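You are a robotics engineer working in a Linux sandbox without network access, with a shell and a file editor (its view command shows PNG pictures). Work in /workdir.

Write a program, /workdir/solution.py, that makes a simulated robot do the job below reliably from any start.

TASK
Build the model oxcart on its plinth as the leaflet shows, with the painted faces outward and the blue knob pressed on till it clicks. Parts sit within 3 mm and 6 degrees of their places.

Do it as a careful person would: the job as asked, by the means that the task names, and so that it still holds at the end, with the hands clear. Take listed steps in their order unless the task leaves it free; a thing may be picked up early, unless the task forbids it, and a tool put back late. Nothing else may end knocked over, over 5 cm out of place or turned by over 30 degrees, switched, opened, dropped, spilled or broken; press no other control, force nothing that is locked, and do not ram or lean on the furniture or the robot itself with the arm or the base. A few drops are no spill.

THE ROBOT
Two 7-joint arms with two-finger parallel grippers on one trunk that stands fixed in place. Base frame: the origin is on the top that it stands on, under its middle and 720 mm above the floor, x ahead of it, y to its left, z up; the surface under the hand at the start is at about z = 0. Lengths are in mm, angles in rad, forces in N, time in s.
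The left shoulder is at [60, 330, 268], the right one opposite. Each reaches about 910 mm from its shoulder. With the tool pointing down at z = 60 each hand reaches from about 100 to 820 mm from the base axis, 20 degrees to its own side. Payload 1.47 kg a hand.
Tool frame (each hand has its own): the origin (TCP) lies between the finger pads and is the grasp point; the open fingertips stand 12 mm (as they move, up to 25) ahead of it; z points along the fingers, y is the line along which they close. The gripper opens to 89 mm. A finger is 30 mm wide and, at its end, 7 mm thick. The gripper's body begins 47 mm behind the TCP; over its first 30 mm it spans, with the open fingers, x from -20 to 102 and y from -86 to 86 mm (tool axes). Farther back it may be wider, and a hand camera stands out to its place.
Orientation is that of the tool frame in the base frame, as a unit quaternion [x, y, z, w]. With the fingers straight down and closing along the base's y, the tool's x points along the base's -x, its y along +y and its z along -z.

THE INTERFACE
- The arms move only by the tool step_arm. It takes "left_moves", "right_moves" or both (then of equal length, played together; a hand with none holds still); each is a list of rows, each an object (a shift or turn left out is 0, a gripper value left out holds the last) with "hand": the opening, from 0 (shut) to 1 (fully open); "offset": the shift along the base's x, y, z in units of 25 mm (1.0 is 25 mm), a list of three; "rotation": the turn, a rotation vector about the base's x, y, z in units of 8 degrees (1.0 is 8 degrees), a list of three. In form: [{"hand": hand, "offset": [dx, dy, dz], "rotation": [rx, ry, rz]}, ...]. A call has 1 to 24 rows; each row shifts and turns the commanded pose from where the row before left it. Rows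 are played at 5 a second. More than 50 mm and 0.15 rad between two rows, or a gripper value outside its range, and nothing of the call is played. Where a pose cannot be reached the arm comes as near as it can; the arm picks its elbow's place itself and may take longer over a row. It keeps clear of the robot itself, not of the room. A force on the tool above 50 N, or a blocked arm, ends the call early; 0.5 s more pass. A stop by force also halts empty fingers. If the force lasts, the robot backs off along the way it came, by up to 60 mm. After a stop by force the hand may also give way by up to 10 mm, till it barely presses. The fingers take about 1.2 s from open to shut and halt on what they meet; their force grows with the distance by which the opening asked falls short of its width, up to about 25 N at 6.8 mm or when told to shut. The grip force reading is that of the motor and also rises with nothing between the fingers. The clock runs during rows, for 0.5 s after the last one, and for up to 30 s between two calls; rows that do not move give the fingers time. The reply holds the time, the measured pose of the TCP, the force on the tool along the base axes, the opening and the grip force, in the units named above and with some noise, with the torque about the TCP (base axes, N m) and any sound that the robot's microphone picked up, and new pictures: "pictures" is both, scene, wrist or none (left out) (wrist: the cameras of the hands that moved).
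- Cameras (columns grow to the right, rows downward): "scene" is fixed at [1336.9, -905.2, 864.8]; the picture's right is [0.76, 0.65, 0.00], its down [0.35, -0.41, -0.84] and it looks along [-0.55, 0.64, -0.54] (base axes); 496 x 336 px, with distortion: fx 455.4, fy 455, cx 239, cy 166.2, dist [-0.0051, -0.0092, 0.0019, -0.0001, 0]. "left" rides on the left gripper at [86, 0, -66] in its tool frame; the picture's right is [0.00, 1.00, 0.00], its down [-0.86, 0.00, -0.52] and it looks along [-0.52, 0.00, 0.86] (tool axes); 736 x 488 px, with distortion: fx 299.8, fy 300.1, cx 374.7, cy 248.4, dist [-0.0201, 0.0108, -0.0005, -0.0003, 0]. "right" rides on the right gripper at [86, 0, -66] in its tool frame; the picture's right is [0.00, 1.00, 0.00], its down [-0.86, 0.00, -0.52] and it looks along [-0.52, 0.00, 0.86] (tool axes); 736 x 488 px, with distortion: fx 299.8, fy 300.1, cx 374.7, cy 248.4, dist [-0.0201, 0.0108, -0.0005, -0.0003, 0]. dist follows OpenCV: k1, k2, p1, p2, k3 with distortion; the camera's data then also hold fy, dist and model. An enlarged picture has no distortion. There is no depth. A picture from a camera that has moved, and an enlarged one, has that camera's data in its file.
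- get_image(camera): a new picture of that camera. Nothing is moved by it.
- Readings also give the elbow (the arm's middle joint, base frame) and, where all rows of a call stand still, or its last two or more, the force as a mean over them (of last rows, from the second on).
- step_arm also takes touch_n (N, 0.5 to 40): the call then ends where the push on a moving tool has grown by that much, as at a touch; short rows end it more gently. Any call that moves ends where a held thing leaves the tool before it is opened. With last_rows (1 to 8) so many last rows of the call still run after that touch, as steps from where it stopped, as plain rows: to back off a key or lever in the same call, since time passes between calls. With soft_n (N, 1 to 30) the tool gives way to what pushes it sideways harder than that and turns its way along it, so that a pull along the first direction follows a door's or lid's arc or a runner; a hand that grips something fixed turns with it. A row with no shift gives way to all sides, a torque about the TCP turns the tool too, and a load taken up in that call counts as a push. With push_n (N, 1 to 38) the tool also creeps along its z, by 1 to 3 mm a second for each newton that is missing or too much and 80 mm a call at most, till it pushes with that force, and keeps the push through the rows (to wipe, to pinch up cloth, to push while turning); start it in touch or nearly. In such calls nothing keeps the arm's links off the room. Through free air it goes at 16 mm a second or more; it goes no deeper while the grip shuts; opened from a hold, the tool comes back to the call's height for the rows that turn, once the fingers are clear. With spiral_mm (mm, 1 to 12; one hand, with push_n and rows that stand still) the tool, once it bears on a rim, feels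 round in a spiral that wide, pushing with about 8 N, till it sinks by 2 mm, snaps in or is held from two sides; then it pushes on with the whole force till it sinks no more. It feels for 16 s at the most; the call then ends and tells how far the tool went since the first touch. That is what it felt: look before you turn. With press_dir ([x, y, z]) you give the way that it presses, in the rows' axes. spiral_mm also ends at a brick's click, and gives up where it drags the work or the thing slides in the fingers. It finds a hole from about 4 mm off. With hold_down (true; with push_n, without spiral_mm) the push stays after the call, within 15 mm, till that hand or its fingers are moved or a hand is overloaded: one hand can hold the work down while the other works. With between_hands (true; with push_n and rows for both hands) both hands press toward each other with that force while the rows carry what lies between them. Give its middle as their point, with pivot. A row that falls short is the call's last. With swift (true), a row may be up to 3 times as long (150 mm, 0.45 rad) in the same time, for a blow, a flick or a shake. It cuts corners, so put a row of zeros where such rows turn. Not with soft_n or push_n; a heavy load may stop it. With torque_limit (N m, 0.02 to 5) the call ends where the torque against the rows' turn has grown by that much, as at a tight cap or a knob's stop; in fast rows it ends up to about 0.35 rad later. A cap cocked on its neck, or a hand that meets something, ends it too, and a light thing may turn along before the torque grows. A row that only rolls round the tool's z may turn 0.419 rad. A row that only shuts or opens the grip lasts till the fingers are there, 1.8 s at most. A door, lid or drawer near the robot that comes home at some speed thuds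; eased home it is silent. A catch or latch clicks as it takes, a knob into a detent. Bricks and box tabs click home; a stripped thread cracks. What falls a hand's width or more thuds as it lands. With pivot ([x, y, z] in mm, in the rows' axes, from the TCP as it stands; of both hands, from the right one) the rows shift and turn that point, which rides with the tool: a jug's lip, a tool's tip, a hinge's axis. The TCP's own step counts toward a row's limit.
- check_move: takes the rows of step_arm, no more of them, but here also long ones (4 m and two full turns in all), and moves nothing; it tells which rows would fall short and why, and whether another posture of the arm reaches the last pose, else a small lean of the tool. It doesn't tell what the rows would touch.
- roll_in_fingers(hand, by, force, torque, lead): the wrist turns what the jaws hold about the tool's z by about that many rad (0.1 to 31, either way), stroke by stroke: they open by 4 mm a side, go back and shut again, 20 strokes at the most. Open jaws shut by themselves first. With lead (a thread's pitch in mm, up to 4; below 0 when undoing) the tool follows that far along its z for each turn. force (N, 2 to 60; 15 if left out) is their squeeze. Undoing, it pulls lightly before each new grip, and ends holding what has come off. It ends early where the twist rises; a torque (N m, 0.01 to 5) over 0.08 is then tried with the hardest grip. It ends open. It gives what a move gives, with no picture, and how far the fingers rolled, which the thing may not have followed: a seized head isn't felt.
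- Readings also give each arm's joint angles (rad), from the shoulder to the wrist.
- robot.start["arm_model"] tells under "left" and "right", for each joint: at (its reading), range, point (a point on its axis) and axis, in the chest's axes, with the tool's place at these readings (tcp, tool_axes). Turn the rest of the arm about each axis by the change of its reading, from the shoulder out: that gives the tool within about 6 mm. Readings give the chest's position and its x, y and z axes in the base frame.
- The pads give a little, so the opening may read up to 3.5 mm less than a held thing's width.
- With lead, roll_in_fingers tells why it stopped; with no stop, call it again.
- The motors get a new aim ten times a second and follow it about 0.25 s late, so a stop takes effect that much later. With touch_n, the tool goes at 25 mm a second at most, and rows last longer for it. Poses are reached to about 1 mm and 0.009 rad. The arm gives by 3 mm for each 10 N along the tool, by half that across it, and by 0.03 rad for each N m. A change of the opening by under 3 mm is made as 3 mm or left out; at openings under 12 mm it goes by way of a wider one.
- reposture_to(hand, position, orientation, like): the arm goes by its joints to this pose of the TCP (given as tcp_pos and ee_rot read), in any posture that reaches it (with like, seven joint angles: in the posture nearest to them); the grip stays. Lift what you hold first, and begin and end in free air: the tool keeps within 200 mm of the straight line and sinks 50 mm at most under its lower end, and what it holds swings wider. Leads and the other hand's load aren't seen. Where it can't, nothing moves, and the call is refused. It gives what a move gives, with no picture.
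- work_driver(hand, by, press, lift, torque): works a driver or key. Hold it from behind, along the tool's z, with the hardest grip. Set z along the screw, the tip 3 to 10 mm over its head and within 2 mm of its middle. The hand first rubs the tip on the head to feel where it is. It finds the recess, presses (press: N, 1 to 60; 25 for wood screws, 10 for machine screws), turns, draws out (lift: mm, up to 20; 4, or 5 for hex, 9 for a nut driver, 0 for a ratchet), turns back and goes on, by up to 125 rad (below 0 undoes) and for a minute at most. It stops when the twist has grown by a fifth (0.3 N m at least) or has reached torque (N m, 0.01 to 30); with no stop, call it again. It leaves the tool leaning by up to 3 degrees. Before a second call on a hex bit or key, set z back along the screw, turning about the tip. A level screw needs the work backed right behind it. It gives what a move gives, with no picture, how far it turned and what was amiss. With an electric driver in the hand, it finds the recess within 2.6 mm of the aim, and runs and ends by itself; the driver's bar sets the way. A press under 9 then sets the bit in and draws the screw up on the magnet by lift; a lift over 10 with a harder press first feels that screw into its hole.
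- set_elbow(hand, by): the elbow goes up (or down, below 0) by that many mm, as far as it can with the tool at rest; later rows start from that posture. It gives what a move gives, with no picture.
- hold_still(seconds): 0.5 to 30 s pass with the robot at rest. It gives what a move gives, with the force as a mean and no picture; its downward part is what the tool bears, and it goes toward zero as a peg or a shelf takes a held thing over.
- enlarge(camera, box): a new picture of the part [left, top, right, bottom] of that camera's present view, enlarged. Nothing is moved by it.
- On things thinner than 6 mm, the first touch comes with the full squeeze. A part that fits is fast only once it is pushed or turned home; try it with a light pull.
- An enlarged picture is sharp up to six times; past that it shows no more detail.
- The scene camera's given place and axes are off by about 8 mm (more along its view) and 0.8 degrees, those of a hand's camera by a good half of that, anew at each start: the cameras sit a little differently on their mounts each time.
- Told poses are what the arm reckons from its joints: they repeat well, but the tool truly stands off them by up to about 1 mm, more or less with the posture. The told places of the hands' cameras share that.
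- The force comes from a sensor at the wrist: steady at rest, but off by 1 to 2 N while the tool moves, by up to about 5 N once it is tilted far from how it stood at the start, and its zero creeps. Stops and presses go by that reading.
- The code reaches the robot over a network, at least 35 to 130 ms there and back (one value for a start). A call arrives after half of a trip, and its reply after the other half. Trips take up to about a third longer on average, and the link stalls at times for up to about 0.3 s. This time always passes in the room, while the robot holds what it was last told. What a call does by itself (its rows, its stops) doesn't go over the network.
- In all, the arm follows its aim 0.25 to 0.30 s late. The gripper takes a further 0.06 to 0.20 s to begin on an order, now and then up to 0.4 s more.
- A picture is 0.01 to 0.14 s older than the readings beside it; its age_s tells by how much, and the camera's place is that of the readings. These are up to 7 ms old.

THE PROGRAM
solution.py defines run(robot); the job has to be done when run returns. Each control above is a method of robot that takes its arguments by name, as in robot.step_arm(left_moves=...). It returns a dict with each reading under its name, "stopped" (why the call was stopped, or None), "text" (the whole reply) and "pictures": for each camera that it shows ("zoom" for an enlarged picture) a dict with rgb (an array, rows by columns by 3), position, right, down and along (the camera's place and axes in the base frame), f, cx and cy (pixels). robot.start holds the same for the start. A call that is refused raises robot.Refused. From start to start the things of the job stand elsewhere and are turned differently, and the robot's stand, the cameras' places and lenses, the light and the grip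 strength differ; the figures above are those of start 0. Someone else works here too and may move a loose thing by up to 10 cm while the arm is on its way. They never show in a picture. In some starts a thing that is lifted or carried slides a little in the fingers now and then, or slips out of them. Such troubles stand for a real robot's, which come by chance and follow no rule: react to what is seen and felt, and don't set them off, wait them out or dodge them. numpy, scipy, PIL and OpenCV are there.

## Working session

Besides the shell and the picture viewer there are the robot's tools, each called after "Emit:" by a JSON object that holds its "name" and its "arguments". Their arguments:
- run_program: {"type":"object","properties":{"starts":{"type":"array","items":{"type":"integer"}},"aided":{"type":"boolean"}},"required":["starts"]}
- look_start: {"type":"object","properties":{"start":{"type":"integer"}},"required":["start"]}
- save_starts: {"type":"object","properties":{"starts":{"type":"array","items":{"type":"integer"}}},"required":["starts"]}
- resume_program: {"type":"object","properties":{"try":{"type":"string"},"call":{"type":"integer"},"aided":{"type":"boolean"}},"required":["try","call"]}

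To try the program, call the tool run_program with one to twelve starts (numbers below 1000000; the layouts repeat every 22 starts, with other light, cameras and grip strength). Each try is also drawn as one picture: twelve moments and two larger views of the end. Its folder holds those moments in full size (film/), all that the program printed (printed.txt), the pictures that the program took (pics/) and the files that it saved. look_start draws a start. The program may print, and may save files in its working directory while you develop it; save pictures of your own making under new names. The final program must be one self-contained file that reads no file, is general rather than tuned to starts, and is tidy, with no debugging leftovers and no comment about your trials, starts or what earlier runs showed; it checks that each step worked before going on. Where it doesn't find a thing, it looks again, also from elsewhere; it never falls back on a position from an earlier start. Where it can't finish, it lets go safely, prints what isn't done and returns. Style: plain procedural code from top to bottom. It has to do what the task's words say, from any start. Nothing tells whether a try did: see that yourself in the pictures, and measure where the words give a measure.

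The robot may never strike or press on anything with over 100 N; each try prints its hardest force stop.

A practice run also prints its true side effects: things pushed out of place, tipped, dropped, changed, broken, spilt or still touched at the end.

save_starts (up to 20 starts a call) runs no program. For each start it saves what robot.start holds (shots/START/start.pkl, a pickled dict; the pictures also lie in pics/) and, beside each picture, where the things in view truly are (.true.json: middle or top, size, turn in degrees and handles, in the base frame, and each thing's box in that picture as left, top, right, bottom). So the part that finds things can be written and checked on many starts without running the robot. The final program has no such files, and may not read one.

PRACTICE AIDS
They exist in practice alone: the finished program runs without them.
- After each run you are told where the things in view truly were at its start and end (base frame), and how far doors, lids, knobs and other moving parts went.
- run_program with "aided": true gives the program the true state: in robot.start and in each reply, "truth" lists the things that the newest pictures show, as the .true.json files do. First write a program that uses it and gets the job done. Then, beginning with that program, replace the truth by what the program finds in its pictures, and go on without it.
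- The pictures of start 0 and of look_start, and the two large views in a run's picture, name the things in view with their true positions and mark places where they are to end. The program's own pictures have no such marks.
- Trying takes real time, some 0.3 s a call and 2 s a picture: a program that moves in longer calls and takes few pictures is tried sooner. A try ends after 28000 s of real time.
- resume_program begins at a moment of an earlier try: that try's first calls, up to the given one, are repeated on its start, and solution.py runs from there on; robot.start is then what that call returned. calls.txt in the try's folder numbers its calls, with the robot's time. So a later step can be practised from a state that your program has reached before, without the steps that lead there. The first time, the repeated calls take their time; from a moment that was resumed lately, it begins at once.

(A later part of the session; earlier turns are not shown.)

Emit:
{"name": "run_program", "arguments": {"starts": [113,123,88,89,90,92,93,94,96,98,117,107]}}

```text
start 113: the program ran to its end; ended at 1483 s after 897 calls; force stops 0; side effects: none; picture: runs/034_start113/film.png
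truly, at the start (base frame, mm): dark plinth middle [512.0, -65.0, 37.0], turned -90.0 degrees; red chassis middle [465.0, -330.0, 40.0], turned 91.0 degrees; painted wheel middle [488.0, -415.0, 63.0], turned -179.0 degrees; brass linchpin middle [632.0, -518.0, 21.0], turned -53.0 degrees; painted wheel middle [486.0, -244.0, 63.0], turned 1.0 degrees; brass linchpin middle [576.0, -463.0, 29.0], turned -163.0 degrees; cart floor middle [428.0, 123.0, 21.0], turned 89.0 degrees; painted cart side middle [433.0, 231.0, 50.0], turned -91.0 degrees; painted cart side middle [434.0, 275.0, 50.0], turned 89.0 degrees; painted end gate middle [400.0, 327.0, 37.0], turned 179.0 degrees; painted end gate middle [500.0, 325.0, 37.0], turned 179.0 degrees; little coffee sack middle [644.0, 234.0, 45.0], turned 177.0 degrees; little coffee sack middle [666.0, 382.0, 37.0], turned -29.0 degrees; yellow tie bar middle [542.0, 146.0, 14.0], turned 89.0 degrees; yellow tie bar middle [584.0, 145.0, 14.0], turned 89.0 degrees; green yoke middle [497.0, 432.0, 12.0], turned -11.0 degrees
truly, at the end (base frame, mm): dark plinth middle [512.0, -65.0, 37.0], turned -90.0 degrees; red chassis middle [474.0, -65.0, 85.0], turned -90.0 degrees; painted wheel middle [561.0, -132.0, 71.0], turned 179.0 degrees; brass linchpin middle [561.0, -152.0, 81.0], turned 11.0 degrees; painted wheel middle [562.0, 3.0, 71.0], turned -1.0 degrees; brass linchpin middle [563.0, 21.0, 80.0], turned -15.0 degrees; cart floor middle [562.0, -65.0, 88.0], turned 90.0 degrees; painted cart side middle [562.0, -107.0, 123.0], turned -90.0 degrees; painted cart side middle [562.0, -23.0, 123.0], turned 89.0 degrees; painted end gate middle [624.0, -65.0, 122.0], turned -90.0 degrees; painted end gate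 middle [500.0, -65.0, 122.0], turned -90.0 degrees; little coffee sack middle [534.0, -65.0, 130.0], turned 90.0 degrees; little coffee sack middle [590.0, -66.0, 130.0], turned 138.0 degrees; yellow tie bar middle [500.0, -65.0, 157.0], turned 90.0 degrees; yellow tie bar middle [624.0, -66.0, 157.0], turned 90.0 degrees; green yoke middle [386.0, -64.0, 87.0], turned 90.0 degrees
The oxcart is built and the knob has clicked.
built 16 calls 897 cpu 311 leant [] 291:put bar aside [np.float64(-1.7)] -0.3

start 123: the program ran to its end; ended at 1690 s after 935 calls; force stops 0; side effects: none; picture: runs/034_start123/film.png
truly, at the start (base frame, mm): dark plinth middle [468.0, -18.0, 37.0], turned -89.0 degrees; red chassis middle [476.0, -312.0, 40.0], turned 84.0 degrees; painted wheel middle [490.0, -399.0, 63.0], turned 174.0 degrees; brass linchpin middle [613.0, -324.0, 29.0], turned -31.0 degrees; painted wheel middle [507.0, -229.0, 63.0], turned -6.0 degrees; brass linchpin middle [668.0, -128.0, 21.0], turned -9.0 degrees; cart floor middle [443.0, 178.0, 21.0], turned 90.0 degrees; painted cart side middle [447.0, 285.0, 50.0], turned -90.0 degrees; painted cart side middle [447.0, 330.0, 50.0], turned 90.0 degrees; painted end gate middle [413.0, 381.0, 37.0], turned 180.0 degrees; painted end gate middle [513.0, 380.0, 37.0], turned 180.0 degrees; little coffee sack middle [564.0, 481.0, 37.0], turned 61.0 degrees; little coffee sack middle [639.0, 234.0, 45.0], turned -89.0 degrees; yellow tie bar middle [580.0, 178.0, 14.0], turned 97.0 degrees; yellow tie bar middle [461.0, 469.0, 6.0], turned 53.0 degrees; green yoke middle [668.0, 13.0, 12.0], turned 109.0 degrees
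truly, at the end (base frame, mm): dark plinth middle [469.0, -17.0, 37.0], turned -89.0 degrees; red chassis middle [430.0, -18.0, 85.0], turned -89.0 degrees; painted wheel middle [520.0, -83.0, 71.0], turned -179.0 degrees; brass linchpin middle [518.0, 71.0, 80.0], turned 166.0 degrees; painted wheel middle [517.0, 52.0, 71.0], turned 2.0 degrees; brass linchpin middle [521.0, -103.0, 80.0], turned -43.0 degrees; cart floor middle [519.0, -17.0, 88.0], turned 91.0 degrees; painted cart side middle [520.0, -59.0, 123.0], turned -89.0 degrees; painted cart side middle [518.0, 25.0, 123.0], turned 91.0 degrees; painted end gate middle [581.0, -16.0, 122.0], turned 91.0 degrees; painted end gate middle [457.0, -18.0, 122.0], turned 91.0 degrees; little coffee sack middle [491.0, -17.0, 130.0], turned 30.0 degrees; little coffee sack middle [547.0, -16.0, 130.0], turned -122.0 degrees; yellow tie bar middle [581.0, -15.0, 157.0], turned 91.0 degrees; yellow tie bar middle [457.0, -18.0, 157.0], turned -89.0 degrees; green yoke middle [342.0, -20.0, 87.0], turned -89.0 degrees
The oxcart is built and the knob has clicked.
built 16 calls 935 cpu 594 leant [] 334:floor does not come away from the tr 634:sack did not come between the finger 831:put knob 838:rip was found in which the knob can  aside [] 0.0

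start 88: the program ran to its end; ended at 1457 s after 849 calls; force stops 0; side effects: none; picture: runs/034_start88/film.png
truly, at the start (base frame, mm): dark plinth middle [472.0, -19.0, 37.0], turned 88.0 degrees; red chassis middle [488.0, -289.0, 40.0], turned 92.0 degrees; painted wheel middle [513.0, -373.0, 63.0], turned -178.0 degrees; brass linchpin middle [664.0, -118.0, 21.0], turned -145.0 degrees; painted wheel middle [507.0, -203.0, 63.0], turned 2.0 degrees; brass linchpin middle [678.0, -12.0, 21.0], turned -22.0 degrees; cart floor middle [447.0, 161.0, 21.0], turned 90.0 degrees; painted cart side middle [450.0, 268.0, 50.0], turned -90.0 degrees; painted cart side middle [450.0, 313.0, 50.0], turned 90.0 degrees; painted end gate middle [414.0, 363.0, 37.0], turned -180.0 degrees; painted end gate middle [514.0, 364.0, 37.0], turned -180.0 degrees; little coffee sack middle [454.0, 473.0, 37.0], turned -59.0 degrees; little coffee sack middle [603.0, 411.0, 40.0], turned -154.0 degrees; yellow tie bar middle [561.0, 186.0, 14.0], turned 90.0 degrees; yellow tie bar middle [603.0, 186.0, 14.0], turned 90.0 degrees; green yoke middle [648.0, 186.0, 20.0], turned 90.0 degrees
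truly, at the end (base frame, mm): dark plinth middle [472.0, -19.0, 37.0], turned 88.0 degrees; red chassis middle [510.0, -20.0, 85.0], turned 89.0 degrees; painted wheel middle [423.0, 49.0, 71.0], turned -2.0 degrees; brass linchpin middle [420.0, -105.0, 80.0], turned -179.0 degrees; painted wheel middle [421.0, -84.0, 71.0], turned -1.0 degrees; brass linchpin middle [424.0, 69.0, 80.0], turned -29.0 degrees; cart floor middle [422.0, -19.0, 88.0], turned 89.0 degrees; painted cart side middle [424.0, 23.0, 123.0], turned 89.0 degrees; painted cart side middle [422.0, -61.0, 123.0], turned -91.0 degrees; painted end gate middle [360.0, -17.0, 122.0], turned 89.0 degrees; painted end gate middle [485.0, -20.0, 122.0], turned -92.0 degrees; little coffee sack middle [450.0, -19.0, 130.0], turned 121.0 degrees; little coffee sack middle [394.0, -18.0, 130.0], turned -14.0 degrees; yellow tie bar middle [485.0, -20.0, 157.0], turned -91.0 degrees; yellow tie bar middle [361.0, -18.0, 157.0], turned -91.0 degrees; green yoke middle [598.0, -22.0, 87.0], turned 88.0 degrees
The oxcart is built and the knob has clicked.
built 16 calls 849 cpu 293 leant [] 297:put bar aside [] 0.8

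start 89: the program ran to its end; ended at 1771 s after 1036 calls; force stops 0; side effects: none; picture: runs/034_start89/film.png
truly, at the start (base frame, mm): dark plinth middle [490.0, -78.0, 37.0], turned 92.0 degrees; red chassis middle [477.0, -354.0, 40.0], turned 86.0 degrees; painted wheel middle [493.0, -441.0, 63.0], turned 176.0 degrees; brass linchpin middle [652.0, -228.0, 29.0], turned -172.0 degrees; painted wheel middle [505.0, -270.0, 63.0], turned -4.0 degrees; brass linchpin middle [654.0, -14.0, 21.0], turned -42.0 degrees; cart floor middle [437.0, 130.0, 21.0], turned 90.0 degrees; painted cart side middle [440.0, 238.0, 50.0], turned -90.0 degrees; painted cart side middle [440.0, 282.0, 50.0], turned 90.0 degrees; painted end gate middle [405.0, 333.0, 37.0], turned -180.0 degrees; painted end gate middle [505.0, 333.0, 37.0], turned -180.0 degrees; little coffee sack middle [257.0, 363.0, 37.0], turned 76.0 degrees; little coffee sack middle [451.0, 398.0, 37.0], turned -169.0 degrees; yellow tie bar middle [321.0, 264.0, 6.0], turned 82.0 degrees; yellow tie bar middle [670.0, 411.0, 6.0], turned -69.0 degrees; green yoke middle [652.0, 184.0, 20.0], turned -93.0 degrees
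truly, at the end (base frame, mm): dark plinth middle [494.0, -98.0, 37.0], turned 95.0 degrees; red chassis middle [533.0, -95.0, 85.0], turned 95.0 degrees; painted wheel middle [450.0, -170.0, 71.0], turned -175.0 degrees; brass linchpin middle [451.0, -190.0, 80.0], turned -40.0 degrees; painted wheel middle [439.0, -35.0, 71.0], turned -175.0 degrees; brass linchpin middle [438.0, -16.0, 80.0], turned 122.0 degrees; cart floor middle [445.0, -103.0, 88.0], turned 95.0 degrees; painted cart side middle [449.0, -145.0, 123.0], turned -86.0 degrees; painted cart side middle [442.0, -61.0, 123.0], turned 95.0 degrees; painted end gate middle [384.0, -108.0, 122.0], turned 94.0 degrees; painted end gate middle [507.0, -99.0, 122.0], turned -85.0 degrees; little coffee sack middle [417.0, -106.0, 130.0], turned 119.0 degrees; little coffee sack middle [473.0, -100.0, 130.0], turned 136.0 degrees; yellow tie bar middle [384.0, -108.0, 157.0], turned 94.0 degrees; yellow tie bar middle [507.0, -99.0, 157.0], turned -85.0 degrees; green yoke middle [620.0, -88.0, 87.0], turned -86.0 degrees
The oxcart is built and the knob has clicked.
built 16 calls 1036 cpu 340 leant [] 431:left hand was stopped in row 16 (lef 432:side slipped out of the fingers 837:left hand was stopped in row 6 (left 838:yoke slipped out of the fingers 864:left hand was stopped in row 7 (left aside [np.float64(-1.7)] -0.7

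start 90: the program ran to its end; ended at 1582 s after 921 calls; force stops 0; side effects: none; picture: runs/034_start90/film.png
truly, at the start (base frame, mm): dark plinth middle [482.0, -70.0, 37.0], turned 90.0 degrees; red chassis middle [479.0, -351.0, 40.0], turned 87.0 degrees; painted wheel middle [496.0, -437.0, 63.0], turned 177.0 degrees; brass linchpin middle [534.0, -498.0, 21.0], turned 126.0 degrees; painted wheel middle [506.0, -267.0, 63.0], turned -3.0 degrees; brass linchpin middle [641.0, -414.0, 29.0], turned -101.0 degrees; cart floor middle [426.0, 125.0, 21.0], turned 87.0 degrees; painted cart side middle [434.0, 233.0, 50.0], turned -93.0 degrees; painted cart side middle [436.0, 277.0, 50.0], turned 87.0 degrees; painted end gate middle [404.0, 330.0, 37.0], turned 177.0 degrees; painted end gate middle [504.0, 325.0, 37.0], turned 177.0 degrees; little coffee sack middle [625.0, 75.0, 45.0], turned -93.0 degrees; little coffee sack middle [599.0, 432.0, 37.0], turned 118.0 degrees; yellow tie bar middle [541.0, 145.0, 14.0], turned 87.0 degrees; yellow tie bar middle [648.0, 187.0, 14.0], turned 79.0 degrees; green yoke middle [323.0, 420.0, 12.0], turned 16.0 degrees
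truly, at the end (base frame, mm): dark plinth middle [482.0, -70.0, 37.0], turned 90.0 degrees; red chassis middle [521.0, -71.0, 85.0], turned 89.0 degrees; painted wheel middle [431.0, -137.0, 71.0], turned 180.0 degrees; brass linchpin middle [432.0, -156.0, 80.0], turned 10.0 degrees; painted wheel middle [433.0, -2.0, 71.0], turned -2.0 degrees; cart floor middle [433.0, -70.0, 88.0], turned 89.0 degrees; painted cart side middle [434.0, -28.0, 123.0], turned 89.0 degrees; painted cart side middle [433.0, -112.0, 123.0], turned -91.0 degrees; painted end gate middle [495.0, -71.0, 122.0], turned -90.0 degrees; painted end gate middle [371.0, -69.0, 122.0], turned 89.0 degrees; little coffee sack middle [461.0, -70.0, 130.0], turned -153.0 degrees; little coffee sack middle [405.0, -69.0, 130.0], turned -148.0 degrees; yellow tie bar middle [495.0, -71.0, 157.0], turned -91.0 degrees; yellow tie bar middle [371.0, -70.0, 157.0], turned 90.0 degrees; green yoke middle [609.0, -72.0, 87.0], turned -90.0 degrees; blue knob middle [608.0, -72.0, 108.0], turned 100.0 degrees
The oxcart is built and the knob has clicked.
built 16 calls 921 cpu 284 leant [] 281:put bar 637:bar did not come between the fingers 756:left hand was stopped in row 24 (lef 757:yoke slipped out of the fingers aside [np.float64(-3.1)] -1.2

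start 92: the program ran to its end; ended at 272 s after 91 calls; force stops 0; side effects: none; picture: runs/034_start92/film.png
truly, at the start (base frame, mm): dark plinth middle [490.0, -15.0, 37.0], turned 90.0 degrees; red chassis middle [485.0, -271.0, 40.0], turned 90.0 degrees; painted wheel middle [507.0, -356.0, 63.0], turned 180.0 degrees; brass linchpin middle [620.0, -469.0, 21.0], turned -67.0 degrees; painted wheel middle [508.0, -185.0, 63.0], turned 0.0 degrees; brass linchpin middle [702.0, -374.0, 21.0], turned -11.0 degrees; cart floor middle [437.0, 180.0, 21.0], turned 90.0 degrees; painted cart side middle [440.0, 288.0, 50.0], turned -90.0 degrees; painted cart side middle [440.0, 332.0, 50.0], turned 90.0 degrees; painted end gate middle [405.0, 383.0, 37.0], turned -180.0 degrees; painted end gate middle [505.0, 383.0, 37.0], turned -180.0 degrees; little coffee sack middle [534.0, 457.0, 37.0], turned 92.0 degrees; little coffee sack middle [302.0, 448.0, 37.0], turned 171.0 degrees; yellow tie bar middle [682.0, 161.0, 6.0], turned 91.0 degrees; yellow tie bar middle [325.0, 86.0, 6.0], turned 82.0 degrees; green yoke middle [689.0, 339.0, 12.0], turned 100.0 degrees
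truly, at the end (base frame, mm): dark plinth middle [490.0, -15.0, 37.0], turned 90.0 degrees; red chassis middle [485.0, -271.0, 40.0], turned 90.0 degrees; painted wheel middle [507.0, -356.0, 63.0], turned 180.0 degrees; brass linchpin middle [620.0, -469.0, 21.0], turned -67.0 degrees; painted wheel middle [508.0, -185.0, 63.0], turned 0.0 degrees; brass linchpin middle [702.0, -374.0, 21.0], turned -11.0 degrees; cart floor middle [437.0, 180.0, 21.0], turned 90.0 degrees; painted cart side middle [440.0, 288.0, 50.0], turned -90.0 degrees; painted cart side middle [440.0, 332.0, 50.0], turned 90.0 degrees; painted end gate middle [405.0, 383.0, 37.0], turned -180.0 degrees; painted end gate middle [505.0, 383.0, 37.0], turned -180.0 degrees; little coffee sack middle [534.0, 457.0, 37.0], turned 92.0 degrees; little coffee sack middle [302.0, 448.0, 37.0], turned 171.0 degrees; yellow tie bar middle [682.0, 161.0, 6.0], turned 91.0 degrees; yellow tie bar middle [325.0, 86.0, 6.0], turned 82.0 degrees; green yoke middle [689.0, 339.0, 12.0], turned 100.0 degrees
Stopped: there is no clear way for the left hand. Not done: chassis, left wheel, right wheel, left pin, right pin, floor, left side, right side, front gate, rear gate, front sack, rear sack, front bar, rear bar, yoke, knob, the knob's click.
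built 0 calls 91 cpu 287 leant [] aside [] False

start 93: the program ran to its end; ended at 1725 s after 1009 calls; force stops 0; side effects: none; picture: runs/034_start93/film.png
truly, at the start (base frame, mm): dark plinth middle [469.0, -59.0, 37.0], turned 92.0 degrees; red chassis middle [485.0, -345.0, 40.0], turned 90.0 degrees; painted wheel middle [508.0, -431.0, 63.0], turned 180.0 degrees; brass linchpin middle [592.0, -498.0, 21.0], turned -155.0 degrees; painted wheel middle [508.0, -260.0, 63.0], turned 0.0 degrees; brass linchpin middle [401.0, -189.0, 21.0], turned -135.0 degrees; cart floor middle [437.0, 130.0, 21.0], turned 90.0 degrees; painted cart side middle [440.0, 238.0, 50.0], turned -90.0 degrees; painted cart side middle [440.0, 282.0, 50.0], turned 90.0 degrees; painted end gate middle [405.0, 333.0, 37.0], turned 180.0 degrees; painted end gate middle [505.0, 333.0, 37.0], turned 180.0 degrees; little coffee sack middle [556.0, 430.0, 37.0], turned -81.0 degrees; little coffee sack middle [632.0, 350.0, 45.0], turned 7.0 degrees; yellow tie bar middle [551.0, 155.0, 14.0], turned 90.0 degrees; yellow tie bar middle [593.0, 155.0, 14.0], turned 90.0 degrees; green yoke middle [659.0, -44.0, 12.0], turned -76.0 degrees
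truly, at the end (base frame, mm): dark plinth middle [469.0, -59.0, 37.0], turned 92.0 degrees; red chassis middle [508.0, -58.0, 85.0], turned 92.0 degrees; painted wheel middle [417.0, 7.0, 71.0], turned 2.0 degrees; painted wheel middle [422.0, -128.0, 71.0], turned -178.0 degrees; brass linchpin middle [417.0, 27.0, 80.0], turned 41.0 degrees; cart floor middle [419.0, -61.0, 88.0], turned 92.0 degrees; painted cart side middle [418.0, -19.0, 123.0], turned 92.0 degrees; painted cart side middle [421.0, -103.0, 123.0], turned -88.0 degrees; painted end gate middle [358.0, -63.0, 122.0], turned -88.0 degrees; painted end gate middle [482.0, -60.0, 122.0], turned 92.0 degrees; little coffee sack middle [448.0, -59.0, 130.0], turned 52.0 degrees; little coffee sack middle [391.0, -62.0, 130.0], turned -41.0 degrees; yellow tie bar middle [482.0, -59.0, 157.0], turned -88.0 degrees; yellow tie bar middle [358.0, -64.0, 157.0], turned 92.0 degrees; green yoke middle [596.0, -54.0, 87.0], turned -88.0 degrees; blue knob middle [595.0, -54.0, 108.0], turned 141.0 degrees
The oxcart is built and the knob has clicked.
built 16 calls 1009 cpu 314 leant [] 294:put bar 349:floor slipped from between the hands 548:left hand was stopped in row 24 (lef 549:gate slipped out of the fingers aside [] -0.8

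start 94: the program ran to its end; ended at 1565 s after 880 calls; force stops 0; side effects: none; picture: runs/034_start94/film.png
truly, at the start (base frame, mm): dark plinth middle [461.0, -70.0, 37.0], turned 92.0 degrees; red chassis middle [486.0, -344.0, 40.0], turned 90.0 degrees; painted wheel middle [509.0, -430.0, 63.0], turned -180.0 degrees; brass linchpin middle [687.0, -317.0, 21.0], turned 50.0 degrees; painted wheel middle [508.0, -259.0, 63.0], turned 0.0 degrees; brass linchpin middle [691.0, -122.0, 21.0], turned -95.0 degrees; cart floor middle [437.0, 130.0, 21.0], turned 90.0 degrees; painted cart side middle [440.0, 238.0, 50.0], turned -90.0 degrees; painted cart side middle [440.0, 282.0, 50.0], turned 90.0 degrees; painted end gate middle [405.0, 333.0, 37.0], turned 180.0 degrees; painted end gate middle [505.0, 333.0, 37.0], turned 180.0 degrees; little coffee sack middle [558.0, 264.0, 45.0], turned 92.0 degrees; little coffee sack middle [505.0, 422.0, 37.0], turned 52.0 degrees; yellow tie bar middle [551.0, 155.0, 14.0], turned 90.0 degrees; yellow tie bar middle [694.0, 307.0, 6.0], turned -94.0 degrees; green yoke middle [675.0, 65.0, 12.0], turned 76.0 degrees
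truly, at the end (base frame, mm): dark plinth middle [461.0, -70.0, 37.0], turned 92.0 degrees; red chassis middle [500.0, -69.0, 85.0], turned 92.0 degrees; brass linchpin middle [415.0, -159.0, 80.0], turned 51.0 degrees; painted wheel middle [414.0, -138.0, 71.0], turned -178.0 degrees; cart floor middle [412.0, -72.0, 88.0], turned 92.0 degrees; painted cart side middle [411.0, -30.0, 123.0], turned 92.0 degrees; painted cart side middle [414.0, -113.0, 123.0], turned -88.0 degrees; painted end gate middle [350.0, -74.0, 122.0], turned 92.0 degrees; painted end gate middle [475.0, -70.0, 122.0], turned 92.0 degrees; little coffee sack middle [440.0, -71.0, 130.0], turned -118.0 degrees; little coffee sack middle [384.0, -73.0, 130.0], turned 24.0 degrees; yellow tie bar middle [475.0, -70.0, 157.0], turned 92.0 degrees; yellow tie bar middle [351.0, -74.0, 157.0], turned 91.0 degrees; green yoke middle [588.0, -66.0, 87.0], turned -88.0 degrees; blue knob middle [588.0, -66.0, 108.0], turned 78.0 degrees; corn mill crank middle [490.0, 629.0, 185.0], turned to -0.0 degrees (shut 0.0, open 360.0)
truly, parts that move: corn mill crank turns from 0 (shut) to 360 (open) degrees: -0 at the start, -0 to -0 on the way, -0 at the end
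The oxcart is built and the knob has clicked.
built 16 calls 880 cpu 339 leant [] 279:put bar aside [np.float64(-1.2)] -0.8

start 96: the program ran to its end; ended at 1573 s after 918 calls; force stops 0; side effects: none; picture: runs/034_start96/film.png
truly, at the start (base frame, mm): dark plinth middle [486.0, -81.0, 37.0], turned 90.0 degrees; red chassis middle [467.0, -348.0, 40.0], turned 87.0 degrees; painted wheel middle [485.0, -434.0, 63.0], turned 177.0 degrees; brass linchpin middle [621.0, -240.0, 29.0], turned -67.0 degrees; painted wheel middle [494.0, -263.0, 63.0], turned -3.0 degrees; brass linchpin middle [498.0, -493.0, 21.0], turned 67.0 degrees; cart floor middle [425.0, 112.0, 21.0], turned 89.0 degrees; painted cart side middle [431.0, 220.0, 50.0], turned -91.0 degrees; painted cart side middle [432.0, 264.0, 50.0], turned 89.0 degrees; painted end gate middle [398.0, 316.0, 37.0], turned 179.0 degrees; painted end gate middle [498.0, 313.0, 37.0], turned 179.0 degrees; little coffee sack middle [636.0, 256.0, 45.0], turned -129.0 degrees; little coffee sack middle [656.0, 433.0, 37.0], turned 84.0 degrees; yellow tie bar middle [540.0, 134.0, 14.0], turned 89.0 degrees; yellow tie bar middle [607.0, 130.0, 14.0], turned 63.0 degrees; green yoke middle [457.0, 414.0, 12.0], turned -30.0 degrees
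truly, at the end (base frame, mm): dark plinth middle [486.0, -81.0, 37.0], turned 90.0 degrees; red chassis middle [525.0, -81.0, 85.0], turned 90.0 degrees; painted wheel middle [436.0, -15.0, 71.0], turned 0.0 degrees; brass linchpin middle [436.0, 6.0, 81.0], turned 27.0 degrees; painted wheel middle [436.0, -147.0, 71.0], turned 0.0 degrees; brass linchpin middle [437.0, -168.0, 80.0], turned -75.0 degrees; cart floor middle [436.0, -82.0, 88.0], turned 89.0 degrees; painted cart side middle [437.0, -40.0, 123.0], turned 89.0 degrees; painted cart side middle [436.0, -123.0, 123.0], turned -91.0 degrees; painted end gate middle [374.0, -81.0, 122.0], turned -91.0 degrees; painted end gate middle [498.0, -83.0, 122.0], turned 90.0 degrees; little coffee sack middle [465.0, -83.0, 130.0], turned 41.0 degrees; little coffee sack middle [408.0, -81.0, 130.0], turned 40.0 degrees; yellow tie bar middle [499.0, -82.0, 157.0], turned -91.0 degrees; yellow tie bar middle [375.0, -81.0, 157.0], turned -91.0 degrees; green yoke middle [612.0, -82.0, 87.0], turned -90.0 degrees
The oxcart is built and the knob has clicked.
built 16 calls 918 cpu 270 leant [] 63:right hand was stopped in row 7 (rig 64:chassis slipped out of the fingers 320:put bar aside [np.float64(-1.7)] -0.2

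start 98: the program ran to its end; ended at 1929 s after 1123 calls; force stops 0; side effects: none; picture: runs/034_start98/film.png
truly, at the start (base frame, mm): dark plinth middle [477.0, -85.0, 37.0], turned 91.0 degrees; red chassis middle [489.0, -353.0, 40.0], turned 87.0 degrees; painted wheel middle [506.0, -440.0, 63.0], turned 177.0 degrees; brass linchpin middle [651.0, -90.0, 21.0], turned -96.0 degrees; painted wheel middle [516.0, -269.0, 63.0], turned -3.0 degrees; brass linchpin middle [679.0, -171.0, 21.0], turned 109.0 degrees; cart floor middle [437.0, 130.0, 21.0], turned 90.0 degrees; painted cart side middle [440.0, 238.0, 50.0], turned -90.0 degrees; painted cart side middle [440.0, 282.0, 50.0], turned 90.0 degrees; painted end gate middle [405.0, 333.0, 37.0], turned -180.0 degrees; painted end gate middle [505.0, 333.0, 37.0], turned -180.0 degrees; little coffee sack middle [455.0, 433.0, 37.0], turned -57.0 degrees; little coffee sack middle [651.0, 155.0, 45.0], turned -14.0 degrees; yellow tie bar middle [551.0, 155.0, 14.0], turned 90.0 degrees; yellow tie bar middle [646.0, 61.0, 6.0], turned -178.0 degrees; green yoke middle [588.0, 437.0, 12.0], turned 171.0 degrees
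truly, at the end (base frame, mm): dark plinth middle [476.0, -99.0, 37.0], turned 94.0 degrees; red chassis middle [515.0, -97.0, 85.0], turned 93.0 degrees; painted wheel middle [431.0, -168.0, 71.0], turned -177.0 degrees; brass linchpin middle [421.0, -15.0, 80.0], turned 43.0 degrees; painted wheel middle [422.0, -34.0, 71.0], turned 3.0 degrees; brass linchpin middle [432.0, -188.0, 80.0], turned -72.0 degrees; cart floor middle [427.0, -102.0, 88.0], turned 93.0 degrees; painted cart side middle [430.0, -144.0, 123.0], turned -87.0 degrees; painted cart side middle [425.0, -61.0, 123.0], turned 93.0 degrees; painted end gate middle [489.0, -100.0, 122.0], turned 93.0 degrees; painted end gate middle [365.0, -107.0, 122.0], turned 93.0 degrees; little coffee sack middle [456.0, -102.0, 130.0], turned -91.0 degrees; little coffee sack middle [399.0, -104.0, 130.0], turned -37.0 degrees; yellow tie bar middle [489.0, -99.0, 157.0], turned -87.0 degrees; yellow tie bar middle [366.0, -106.0, 157.0], turned -87.0 degrees; green yoke middle [602.0, -92.0, 87.0], turned -88.0 degrees
The oxcart is built and the knob has clicked.
built 16 calls 1122 cpu 404 leant [] 242:put wheel 250:wheel does not go into its place 447:sture_to was refused (it found no wa 463:put bar 568:left hand was stopped in row 24 (lef aside [] -0.1

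start 117: the program ran to its end; ended at 1627 s after 921 calls; force stops 0; side effects: none; picture: runs/034_start117/film.png
truly, at the start (base frame, mm): dark plinth middle [476.0, -12.0, 37.0], turned 84.0 degrees; red chassis middle [490.0, -303.0, 40.0], turned 85.0 degrees; painted wheel middle [504.0, -390.0, 63.0], turned 175.0 degrees; brass linchpin middle [493.0, -150.0, 9.0], turned 169.0 degrees; painted wheel middle [519.0, -220.0, 63.0], turned -5.0 degrees; brass linchpin middle [694.0, -25.0, 21.0], turned -52.0 degrees; cart floor middle [437.0, 180.0, 21.0], turned 90.0 degrees; painted cart side middle [440.0, 288.0, 50.0], turned -90.0 degrees; painted cart side middle [440.0, 332.0, 50.0], turned 90.0 degrees; painted end gate middle [405.0, 383.0, 37.0], turned 180.0 degrees; painted end gate middle [505.0, 383.0, 37.0], turned 180.0 degrees; little coffee sack middle [319.0, 389.0, 37.0], turned -168.0 degrees; little coffee sack middle [685.0, 345.0, 37.0], turned -162.0 degrees; yellow tie bar middle [536.0, 450.0, 6.0], turned -18.0 degrees; yellow tie bar middle [375.0, 462.0, 6.0], turned -166.0 degrees; green yoke middle [640.0, 243.0, 20.0], turned 8.0 degrees
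truly, at the end (base frame, mm): dark plinth middle [476.0, -11.0, 37.0], turned 84.0 degrees; red chassis middle [515.0, -16.0, 85.0], turned 84.0 degrees; painted wheel middle [434.0, 60.0, 71.0], turned -6.0 degrees; brass linchpin middle [418.0, -92.0, 80.0], turned 38.0 degrees; painted wheel middle [419.0, -72.0, 71.0], turned 173.0 degrees; cart floor middle [427.0, -6.0, 88.0], turned 84.0 degrees; painted cart side middle [423.0, -48.0, 123.0], turned -96.0 degrees; painted cart side middle [431.0, 35.0, 123.0], turned 84.0 degrees; painted end gate middle [366.0, 1.0, 122.0], turned 84.0 degrees; painted end gate middle [489.0, -13.0, 122.0], turned -96.0 degrees; little coffee sack middle [399.0, -4.0, 130.0], turned -160.0 degrees; little coffee sack middle [456.0, -9.0, 130.0], turned 147.0 degrees; yellow tie bar middle [489.0, -13.0, 157.0], turned 84.0 degrees; yellow tie bar middle [365.0, 0.0, 157.0], turned 84.0 degrees; green yoke middle [602.0, -25.0, 87.0], turned -96.0 degrees; blue knob middle [602.0, -25.0, 108.0], turned 12.0 degrees
The oxcart is built and the knob has clicked.
built 16 calls 921 cpu 593 leant [] 259:put pin 264:rip was found in which the pin can b aside [np.float64(-1.3)] -0.2

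start 107: the program ran to its end; ended at 1651 s after 930 calls; force stops 0; side effects: none; picture: runs/034_start107/film.png
truly, at the start (base frame, mm): dark plinth middle [477.0, -12.0, 37.0], turned 94.0 degrees; red chassis middle [480.0, -306.0, 40.0], turned 92.0 degrees; painted wheel middle [506.0, -390.0, 63.0], turned -178.0 degrees; brass linchpin middle [597.0, -148.0, 9.0], turned -18.0 degrees; painted wheel middle [499.0, -219.0, 63.0], turned 2.0 degrees; brass linchpin middle [675.0, 32.0, 21.0], turned -157.0 degrees; cart floor middle [437.0, 180.0, 21.0], turned 90.0 degrees; painted cart side middle [440.0, 288.0, 50.0], turned -90.0 degrees; painted cart side middle [440.0, 332.0, 50.0], turned 90.0 degrees; painted end gate middle [405.0, 383.0, 37.0], turned 180.0 degrees; painted end gate middle [505.0, 383.0, 37.0], turned 180.0 degrees; little coffee sack middle [493.0, 473.0, 37.0], turned -106.0 degrees; little coffee sack middle [587.0, 488.0, 37.0], turned -159.0 degrees; yellow tie bar middle [552.0, 166.0, 14.0], turned 81.0 degrees; yellow tie bar middle [644.0, 222.0, 14.0], turned 77.0 degrees; green yoke middle [697.0, 179.0, 12.0], turned -87.0 degrees
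truly, at the end (base frame, mm): dark plinth middle [477.0, -12.0, 37.0], turned 94.0 degrees; red chassis middle [515.0, -9.0, 85.0], turned 93.0 degrees; painted wheel middle [423.0, 53.0, 71.0], turned 3.0 degrees; brass linchpin middle [433.0, -101.0, 80.0], turned 137.0 degrees; painted wheel middle [431.0, -81.0, 71.0], turned 3.0 degrees; cart floor middle [427.0, -15.0, 88.0], turned 93.0 degrees; painted cart side middle [426.0, 27.0, 123.0], turned 93.0 degrees; painted cart side middle [430.0, -57.0, 123.0], turned -87.0 degrees; painted end gate middle [489.0, -12.0, 122.0], turned 93.0 degrees; painted end gate middle [365.0, -18.0, 122.0], turned -87.0 degrees; little coffee sack middle [455.0, -13.0, 130.0], turned 79.0 degrees; little coffee sack middle [400.0, -16.0, 130.0], turned 174.0 degrees; yellow tie bar middle [490.0, -12.0, 157.0], turned -87.0 degrees; yellow tie bar middle [366.0, -19.0, 157.0], turned 93.0 degrees; green yoke middle [603.0, -5.0, 87.0], turned -87.0 degrees; blue knob middle [603.0, -4.0, 108.0], turned -148.0 degrees
The oxcart is built and the knob has clicked.
built 16 calls 930 cpu 528 leant [] 252:pin did not come between the fingers 299:put pin 305:rip was found in which the pin can b 362:put bar aside [] -0.3
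```

```bash
cd /workdir/dev; cat lg; grep -v '^   [0-9]* hold' ../runs/034_start92/log.txt | cut -c1-170 | tail -70
```

```text
#!/bin/bash
# lg RUN from to [width]: log lines between two calls, without holds
awk -v a=$2 -v b=$3 '/^   [0-9]+ /{n=$1} n>=a&&n<=b' /workdir/runs/$1/log.txt | grep -v -E '^   [0-9]+ hold' | sed -E 's/([0-9])\.([] ])/\1\2/g; s/ +/ /g; s/\[ /[/g; s/ \]/]/g; s/touch_n=/t/' | cut -c1-${4:-170}
 take chassis  right [ 396.9 -270.4   26.2   -0.3    0.1] tool [ 438.9 -270.6   41.1   -0.3    0.1] cost 0.09 open 34 cpu 208
 TROUBLE 64 there is no clear way for the left hand
   65 step1 touch_n=12 r[ 330.  -479.9  300.2   90.2    0.2] w88.7 F[0.3 0.  0.2]  
 TROUBLE 65 there is no clear way for the left hand
== chassis call 66 cpu 213
 take chassis  right [ 396.9 -270.4   26.2   -0.3    0.1] tool [ 438.9 -270.6   41.1   -0.3    0.1] cost 0.09 open 34 cpu 213
 TROUBLE 66 there is no clear way for the left hand
   67 step1 touch_n=12 r[ 330.  -479.9  300.2   90.2    0.2] w88.7 F[0.4 0.  0.1]  
 TROUBLE 67 there is no clear way for the left hand
== chassis call 68 cpu 218
 take chassis  right [ 396.9 -270.4   26.2   -0.3    0.1] tool [ 438.9 -270.6   41.1   -0.3    0.1] cost 0.09 open 34 cpu 219
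 TROUBLE 68 there is no clear way for the left hand
   69 step1 touch_n=12 r[ 330.  -479.9  300.2   90.2    0.2] w88.7 F[ 0.4 -0.   0.1]  
 TROUBLE 69 there is no clear way for the left hand
== chassis call 70 cpu 223
 take chassis  right [ 396.9 -270.4   26.2   -0.3    0.1] tool [ 438.9 -270.6   41.1   -0.3    0.1] cost 0.09 open 34 cpu 224
 TROUBLE 70 there is no clear way for the left hand
   71 step1 touch_n=12 r[ 330.  -479.9  300.2   90.2    0.2] w88.7 F[ 0.4 -0.1  0.1]  
 TROUBLE 71 there is no clear way for the left hand
== chassis call 72 cpu 229
 take chassis  right [ 396.9 -270.4   26.2   -0.3    0.1] tool [ 438.9 -270.6   41.1   -0.3    0.1] cost 0.09 open 34 cpu 229
 TROUBLE 72 there is no clear way for the left hand
   73 step1 touch_n=12 r[ 330.  -479.9  300.2   90.2    0.2] w88.7 F[ 0.4 -0.1  0.1]  
 TROUBLE 73 there is no clear way for the left hand
== chassis call 74 cpu 234
 take chassis  right [ 396.9 -270.4   26.2   -0.3    0.1] tool [ 438.9 -270.6   41.1   -0.3    0.1] cost 0.09 open 34 cpu 235
 TROUBLE 74 there is no clear way for the left hand
   75 step1 touch_n=12 r[ 330.  -479.9  300.2   90.2    0.2] w88.7 F[ 0.4 -0.1  0.2]  
 TROUBLE 75 there is no clear way for the left hand
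== chassis call 76 cpu 239
 take chassis  right [ 396.9 -270.4   26.2   -0.3    0.1] tool [ 438.9 -270.6   41.1   -0.3    0.1] cost 0.09 open 34 cpu 240
 TROUBLE 76 there is no clear way for the left hand
   77 step1 touch_n=12 r[ 330.  -479.9  300.2   90.2    0.2] w88.7 F[ 0.4 -0.1  0.1]  
 TROUBLE 77 there is no clear way for the left hand
== chassis call 78 cpu 245
 take chassis  right [ 396.9 -270.4   26.2   -0.3    0.1] tool [ 438.9 -270.6   41.1   -0.3    0.1] cost 0.09 open 34 cpu 246
 TROUBLE 78 there is no clear way for the left hand
   79 step1 touch_n=12 r[ 330.  -479.9  300.2   90.2    0.2] w88.7 F[ 0.4 -0.   0. ]  
 TROUBLE 79 there is no clear way for the left hand
== chassis call 80 cpu 251
 take chassis  right [ 396.9 -270.4   26.2   -0.3    0.1] tool [ 438.9 -270.6   41.1   -0.3    0.1] cost 0.09 open 34 cpu 252
 TROUBLE 80 there is no clear way for the left hand
   81 step1 touch_n=12 r[ 330.  -479.9  300.2   90.2    0.2] w88.7 F[ 0.5 -0.   0.1]  
 TROUBLE 81 there is no clear way for the left hand
== chassis call 82 cpu 256
 take chassis  right [ 396.9 -270.4   26.2   -0.3    0.1] tool [ 438.9 -270.6   41.1   -0.3    0.1] cost 0.09 open 34 cpu 257
 TROUBLE 82 there is no clear way for the left hand
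   83 step1 touch_n=12 r[ 330.  -479.9  300.2   90.2    0.2] w88.7 F[ 0.6 -0.1  0.1]  
 TROUBLE 83 there is no clear way for the left hand
== chassis call 84 cpu 262
 take chassis  right [ 396.9 -270.4   26.2   -0.3    0.1] tool [ 438.9 -270.6   41.1   -0.3    0.1] cost 0.09 open 34 cpu 262
 TROUBLE 84 there is no clear way for the left hand
   85 step1 touch_n=12 r[ 330.  -479.9  300.2   90.2    0.2] w88.7 F[ 0.5 -0.   0.1]  
 TROUBLE 85 there is no clear way for the left hand
== chassis call 86 cpu 267
 take chassis  right [ 396.9 -270.4   26.2   -0.3    0.1] tool [ 438.9 -270.6   41.1   -0.3    0.1] cost 0.09 open 34 cpu 267
 TROUBLE 86 there is no clear way for the left hand
   87 step1 touch_n=12 r[ 330.  -479.9  300.2   90.2    0.2] w88.7 F[ 0.4 -0.1  0.1]  
 TROUBLE 87 there is no clear way for the left hand
== chassis call 88 cpu 272
 take chassis  right [ 396.9 -270.4   26.2   -0.3    0.1] tool [ 438.9 -270.6   41.1   -0.3    0.1] cost 0.09 open 34 cpu 273
 TROUBLE 88 there is no clear way for the left hand
   89 step1 touch_n=12 r[ 330.  -479.9  300.2   90.2    0.2] w88.7 F[ 0.4 -0.1  0. ]  
 TROUBLE 89 there is no clear way for the left hand
 TROUBLE 89 there is no clear way for the left hand
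   90 step1 touch_n=12 r[ 330.  -479.9  300.2   90.2    0.2] w88.7 F[ 0.5 -0.1  0.1]  
 TROUBLE 90 there is no clear way for the left hand
 TROUBLE 90 there is no clear way for the left hand
   91 step1 touch_n=12 r[ 330.  -479.9  300.2   90.2    0.2] w88.7 F[ 0.5 -0.1  0.1]  
 TROUBLE 91 there is no clear way for the left hand
```

```bash
cd /workdir; for s in 89 98 123; do echo == $s; grep -E 'TROUBLE|^==|put_down|thud' runs/034_start$s/log.txt | cut -c1-170; done
```

```text
== 89
== chassis call 59 cpu 112
== left wheel call 103 cpu 115
== right wheel call 207 cpu 127
== left pin call 250 cpu 131
== right pin call 290 cpu 140
== floor call 341 cpu 149
== left side call 419 cpu 153
 TROUBLE 431 the left hand was stopped in row 16 (left hand): the held thing left the tool; the commanded pose is now the measured one
 TROUBLE 432 the side slipped out of the fingers
== left side call 444 cpu 163
== right side call 486 cpu 171
== front gate call 549 cpu 194
== rear gate call 609 cpu 200
== front sack call 651 cpu 207
== rear sack call 702 cpu 222
== front bar call 743 cpu 233
== rear bar call 781 cpu 252
== yoke call 823 cpu 281
 TROUBLE 837 the left hand was stopped in row 6 (left hand): the held thing left the tool; the commanded pose is now the measured one
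 TROUBLE 838 the yoke slipped out of the fingers
== yoke call 850 cpu 295
 TROUBLE 864 the left hand was stopped in row 7 (left hand): the held thing left the tool; the commanded pose is now the measured one
 TROUBLE 865 the yoke slipped out of the fingers
== yoke call 878 cpu 303
== knob call 921 cpu 310
== press 964
== straighten 1006 [126.14  -1.73  97.61]
== 98
== chassis call 50 cpu 176
== left wheel call 104 cpu 180
 put_down wheel
 TROUBLE 250 the wheel does not go into its place
== left wheel call 274 cpu 200
== right wheel call 321 cpu 204
== left pin call 365 cpu 207
== right pin call 408 cpu 216
== floor call 447 cpu 225
 TROUBLE 447 reposture_to was refused (it found no way there; nothing moved)
 TROUBLE 447 there is no clear way for the right hand
 put_down bar
== left side call 556 cpu 232
 TROUBLE 568 the left hand was stopped in row 24 (left hand): the held thing left the tool; the commanded pose is now the measured one
 TROUBLE 569 the side slipped out of the fingers
== left side call 581 cpu 242
== right side call 623 cpu 250
== front gate call 686 cpu 276
== rear gate call 737 cpu 281
== front sack call 783 cpu 292
== rear sack call 834 cpu 300
== front bar call 874 cpu 306
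== rear bar call 914 cpu 320
 TROUBLE 926 the left hand was stopped in row 6 (left hand): the held thing left the tool; the commanded pose is now the measured one
 TROUBLE 927 the bar slipped out of the fingers
== rear bar call 940 cpu 337
== yoke call 984 cpu 363
== knob call 1032 cpu 371
== press 1075
== 123
== chassis call 59 cpu 147
== left wheel call 103 cpu 150
== right wheel call 151 cpu 155
== left pin call 200 cpu 159
== right pin call 240 cpu 168
== floor call 280 cpu 177
 TROUBLE 334 the floor does not come away from the tray's rim
== floor call 335 cpu 180
== left side call 409 cpu 183
== right side call 452 cpu 192
== front gate call 489 cpu 199
== rear gate call 535 cpu 205
== front sack call 579 cpu 210
== rear sack call 620 cpu 217
 TROUBLE 634 the sack did not come between the fingers
== rear sack call 646 cpu 220
== front bar call 688 cpu 225
== rear bar call 731 cpu 239
== yoke call 771 cpu 254
== knob call 816 cpu 260
 put_down knob
 TROUBLE 838 no grip was found in which the knob can be set in
== knob call 839 cpu 557
== press 885
```

```bash
cd /workdir/dev; ./lg 034_start92 0 53 190
```

```text
 1 repo r[329.4 -480.1 300.1 89.9 0.1] w88.7 F[0.2 0.3 -0.1] 
 2 step6 t12 l[268.3 399.7 261 -179.9 15.1] w88.7 F[0.1 -0.1 -0.3] 
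 5 repo l[460.8 319.3 261.7 134.9 14.7] w88.7 F[0 -0.2 0.1] 
 8 repo l[540 440.8 281.3 89.8 0.2] w88.7 F[0.1 0 0.2] 
 11 repo l[548.7 67.2 281.6 44.8 0.1] w88.7 F[0.3 -0.4 0.1] 
 14 repo l[660.7 239.7 281.7 0 0.1] w88.7 F[0.1 0.1 0.1] 
 17 repo l[463.3 306.7 284.7 -45.1 10.2] w88.7 F[0.2 0 0.1] 
 20 repo l[379.8 -33 262 -90.3 15.1] w88.7 F[-0.1 -0.1 -0.3] 
 23 repo l[380.4 241.1 261.5 -134.8 15.2] w88.7 F[0.2 0 -0.3] 
 26 repo l[329.6 480.3 299.8 -90.2 0.2] w88.7 F[-0.2 -0.3 0.1] 
 27 repo r[268.1 -399.9 261.5 -180 14.9] w88.7 F[0.2 0.1 0] 
 30 repo r[461 -318.9 261.2 -135 14.7] w88.7 F[0.4 0.3 -0.1] 
 33 repo r[540.2 -441.4 281.8 -89.8 0.2] w88.7 F[0.1 0.3 0.3] 
 36 repo r[548.5 -67.9 281.6 -44.8 0.3] w88.7 F[-0.1 -0.2 -0.3] 
 39 repo r[660.7 -240.2 281 0.1 0.2] w88.7 F[0 0 0.2] 
 42 repo r[463.1 -306.9 284.6 44.8 10.1] w88.7 F[0 -0.2 0.3] 
 45 repo r[380.3 31.8 261.4 89.8 15] w88.7 F[0.3 0 0.2] 
 48 repo r[380.7 -242.1 262.2 135.1 15] w88.7 F[0.2 0.1 0.1] 
 search full_wheel_tray 16 0.54[397 -270 -1 -0 0] 0.49[397 -270 -0 -0 0] 0.49[397 -270 -0 -0 0] cpu 21
 search full_body_tray 16 0.48[440 178 0 0 1] 0.48[439 179 0 -0 1] 0.45[439 178 0 0 1] cpu 82
 search plinth 16 0.48[491 -15 -0 -0 0] 0.48[492 -16 -0 -1 1] 0.48[492 -16 -0 -1 1] cpu 108
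 search leaflet 16 0.55[265 6 -0 -2 0] 0.46[262 4 -0 -4 0] cpu 120
 search yoke 16 0.91[690 339 -0 -170 2] 0.90[690 339 -0 10 2] 0.87[690 339 -0 -170 2] cpu 130
 search bar 16 0.77[683 160 0 0 5] 0.77[683 160 0 0 5] 0.76[683 160 0 -180 5] cpu 138
 search bar 16 0.75[325 86 -0 -8 1] 0.75[325 86 -0 -8 1] 0.75[324 86 -0 172 1] cpu 148
 search sack 16 0.76[534 457 -0 -136 0] 0.72[534 457 -0 -138 1] 0.72[534 457 -0 -138 0] cpu 153
 search sack 16 0.69[302 448 -0 -117 0] 0.67[302 448 -0 -90 0] 0.66[302 448 -0 -114 0] cpu 159
 search knob 16 0.74[465 -518 -1 -115 2] 0.74[464 -518 -1 -164 1] 0.73[464 -518 -1 -98 2] cpu 162
 search pin 16 0.59[620 -470 -0 -179 1] 0.59[620 -470 -0 -120 1] 0.57[620 -470 -0 -132 1] cpu 166
 search pin 16 0.52[703 -374 0 -152 1] 0.51[703 -374 0 -146 1] 0.51[703 -374 0 -106 1] cpu 169
 table [708.5 -17 -0 -0.2 0] mounts [-1.72 1.97 -2.3 0.4 0.35 -0.11] [1.44 2.88 4.69 0.09 0.15 -0.47]
== chassis call 50 cpu 169
 take chassis right [396.9 -270.4 26.2 -0.3 0.1] tool [438.9 -270.6 41.1 -0.3 0.1] cost 0.09 open 34 cpu 170
 TROUBLE 50 there is no clear way for the left hand
 51 repo r[330 -479.8 300.2 90.3 0.2] w88.7 F[0.4 0.2 0.3] 
 TROUBLE 51 there is no clear way for the left hand
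== chassis call 52 cpu 175
 take chassis right [396.9 -270.4 26.2 -0.3 0.1] tool [438.9 -270.6 41.1 -0.3 0.1] cost 0.09 open 34 cpu 176
 TROUBLE 52 there is no clear way for the left hand
 53 step1 t12 r[330 -479.9 300.2 90.2 0.2] w88.7 F[0.4 0.1 0.3] 
 TROUBLE 53 there is no clear way for the left hand
```

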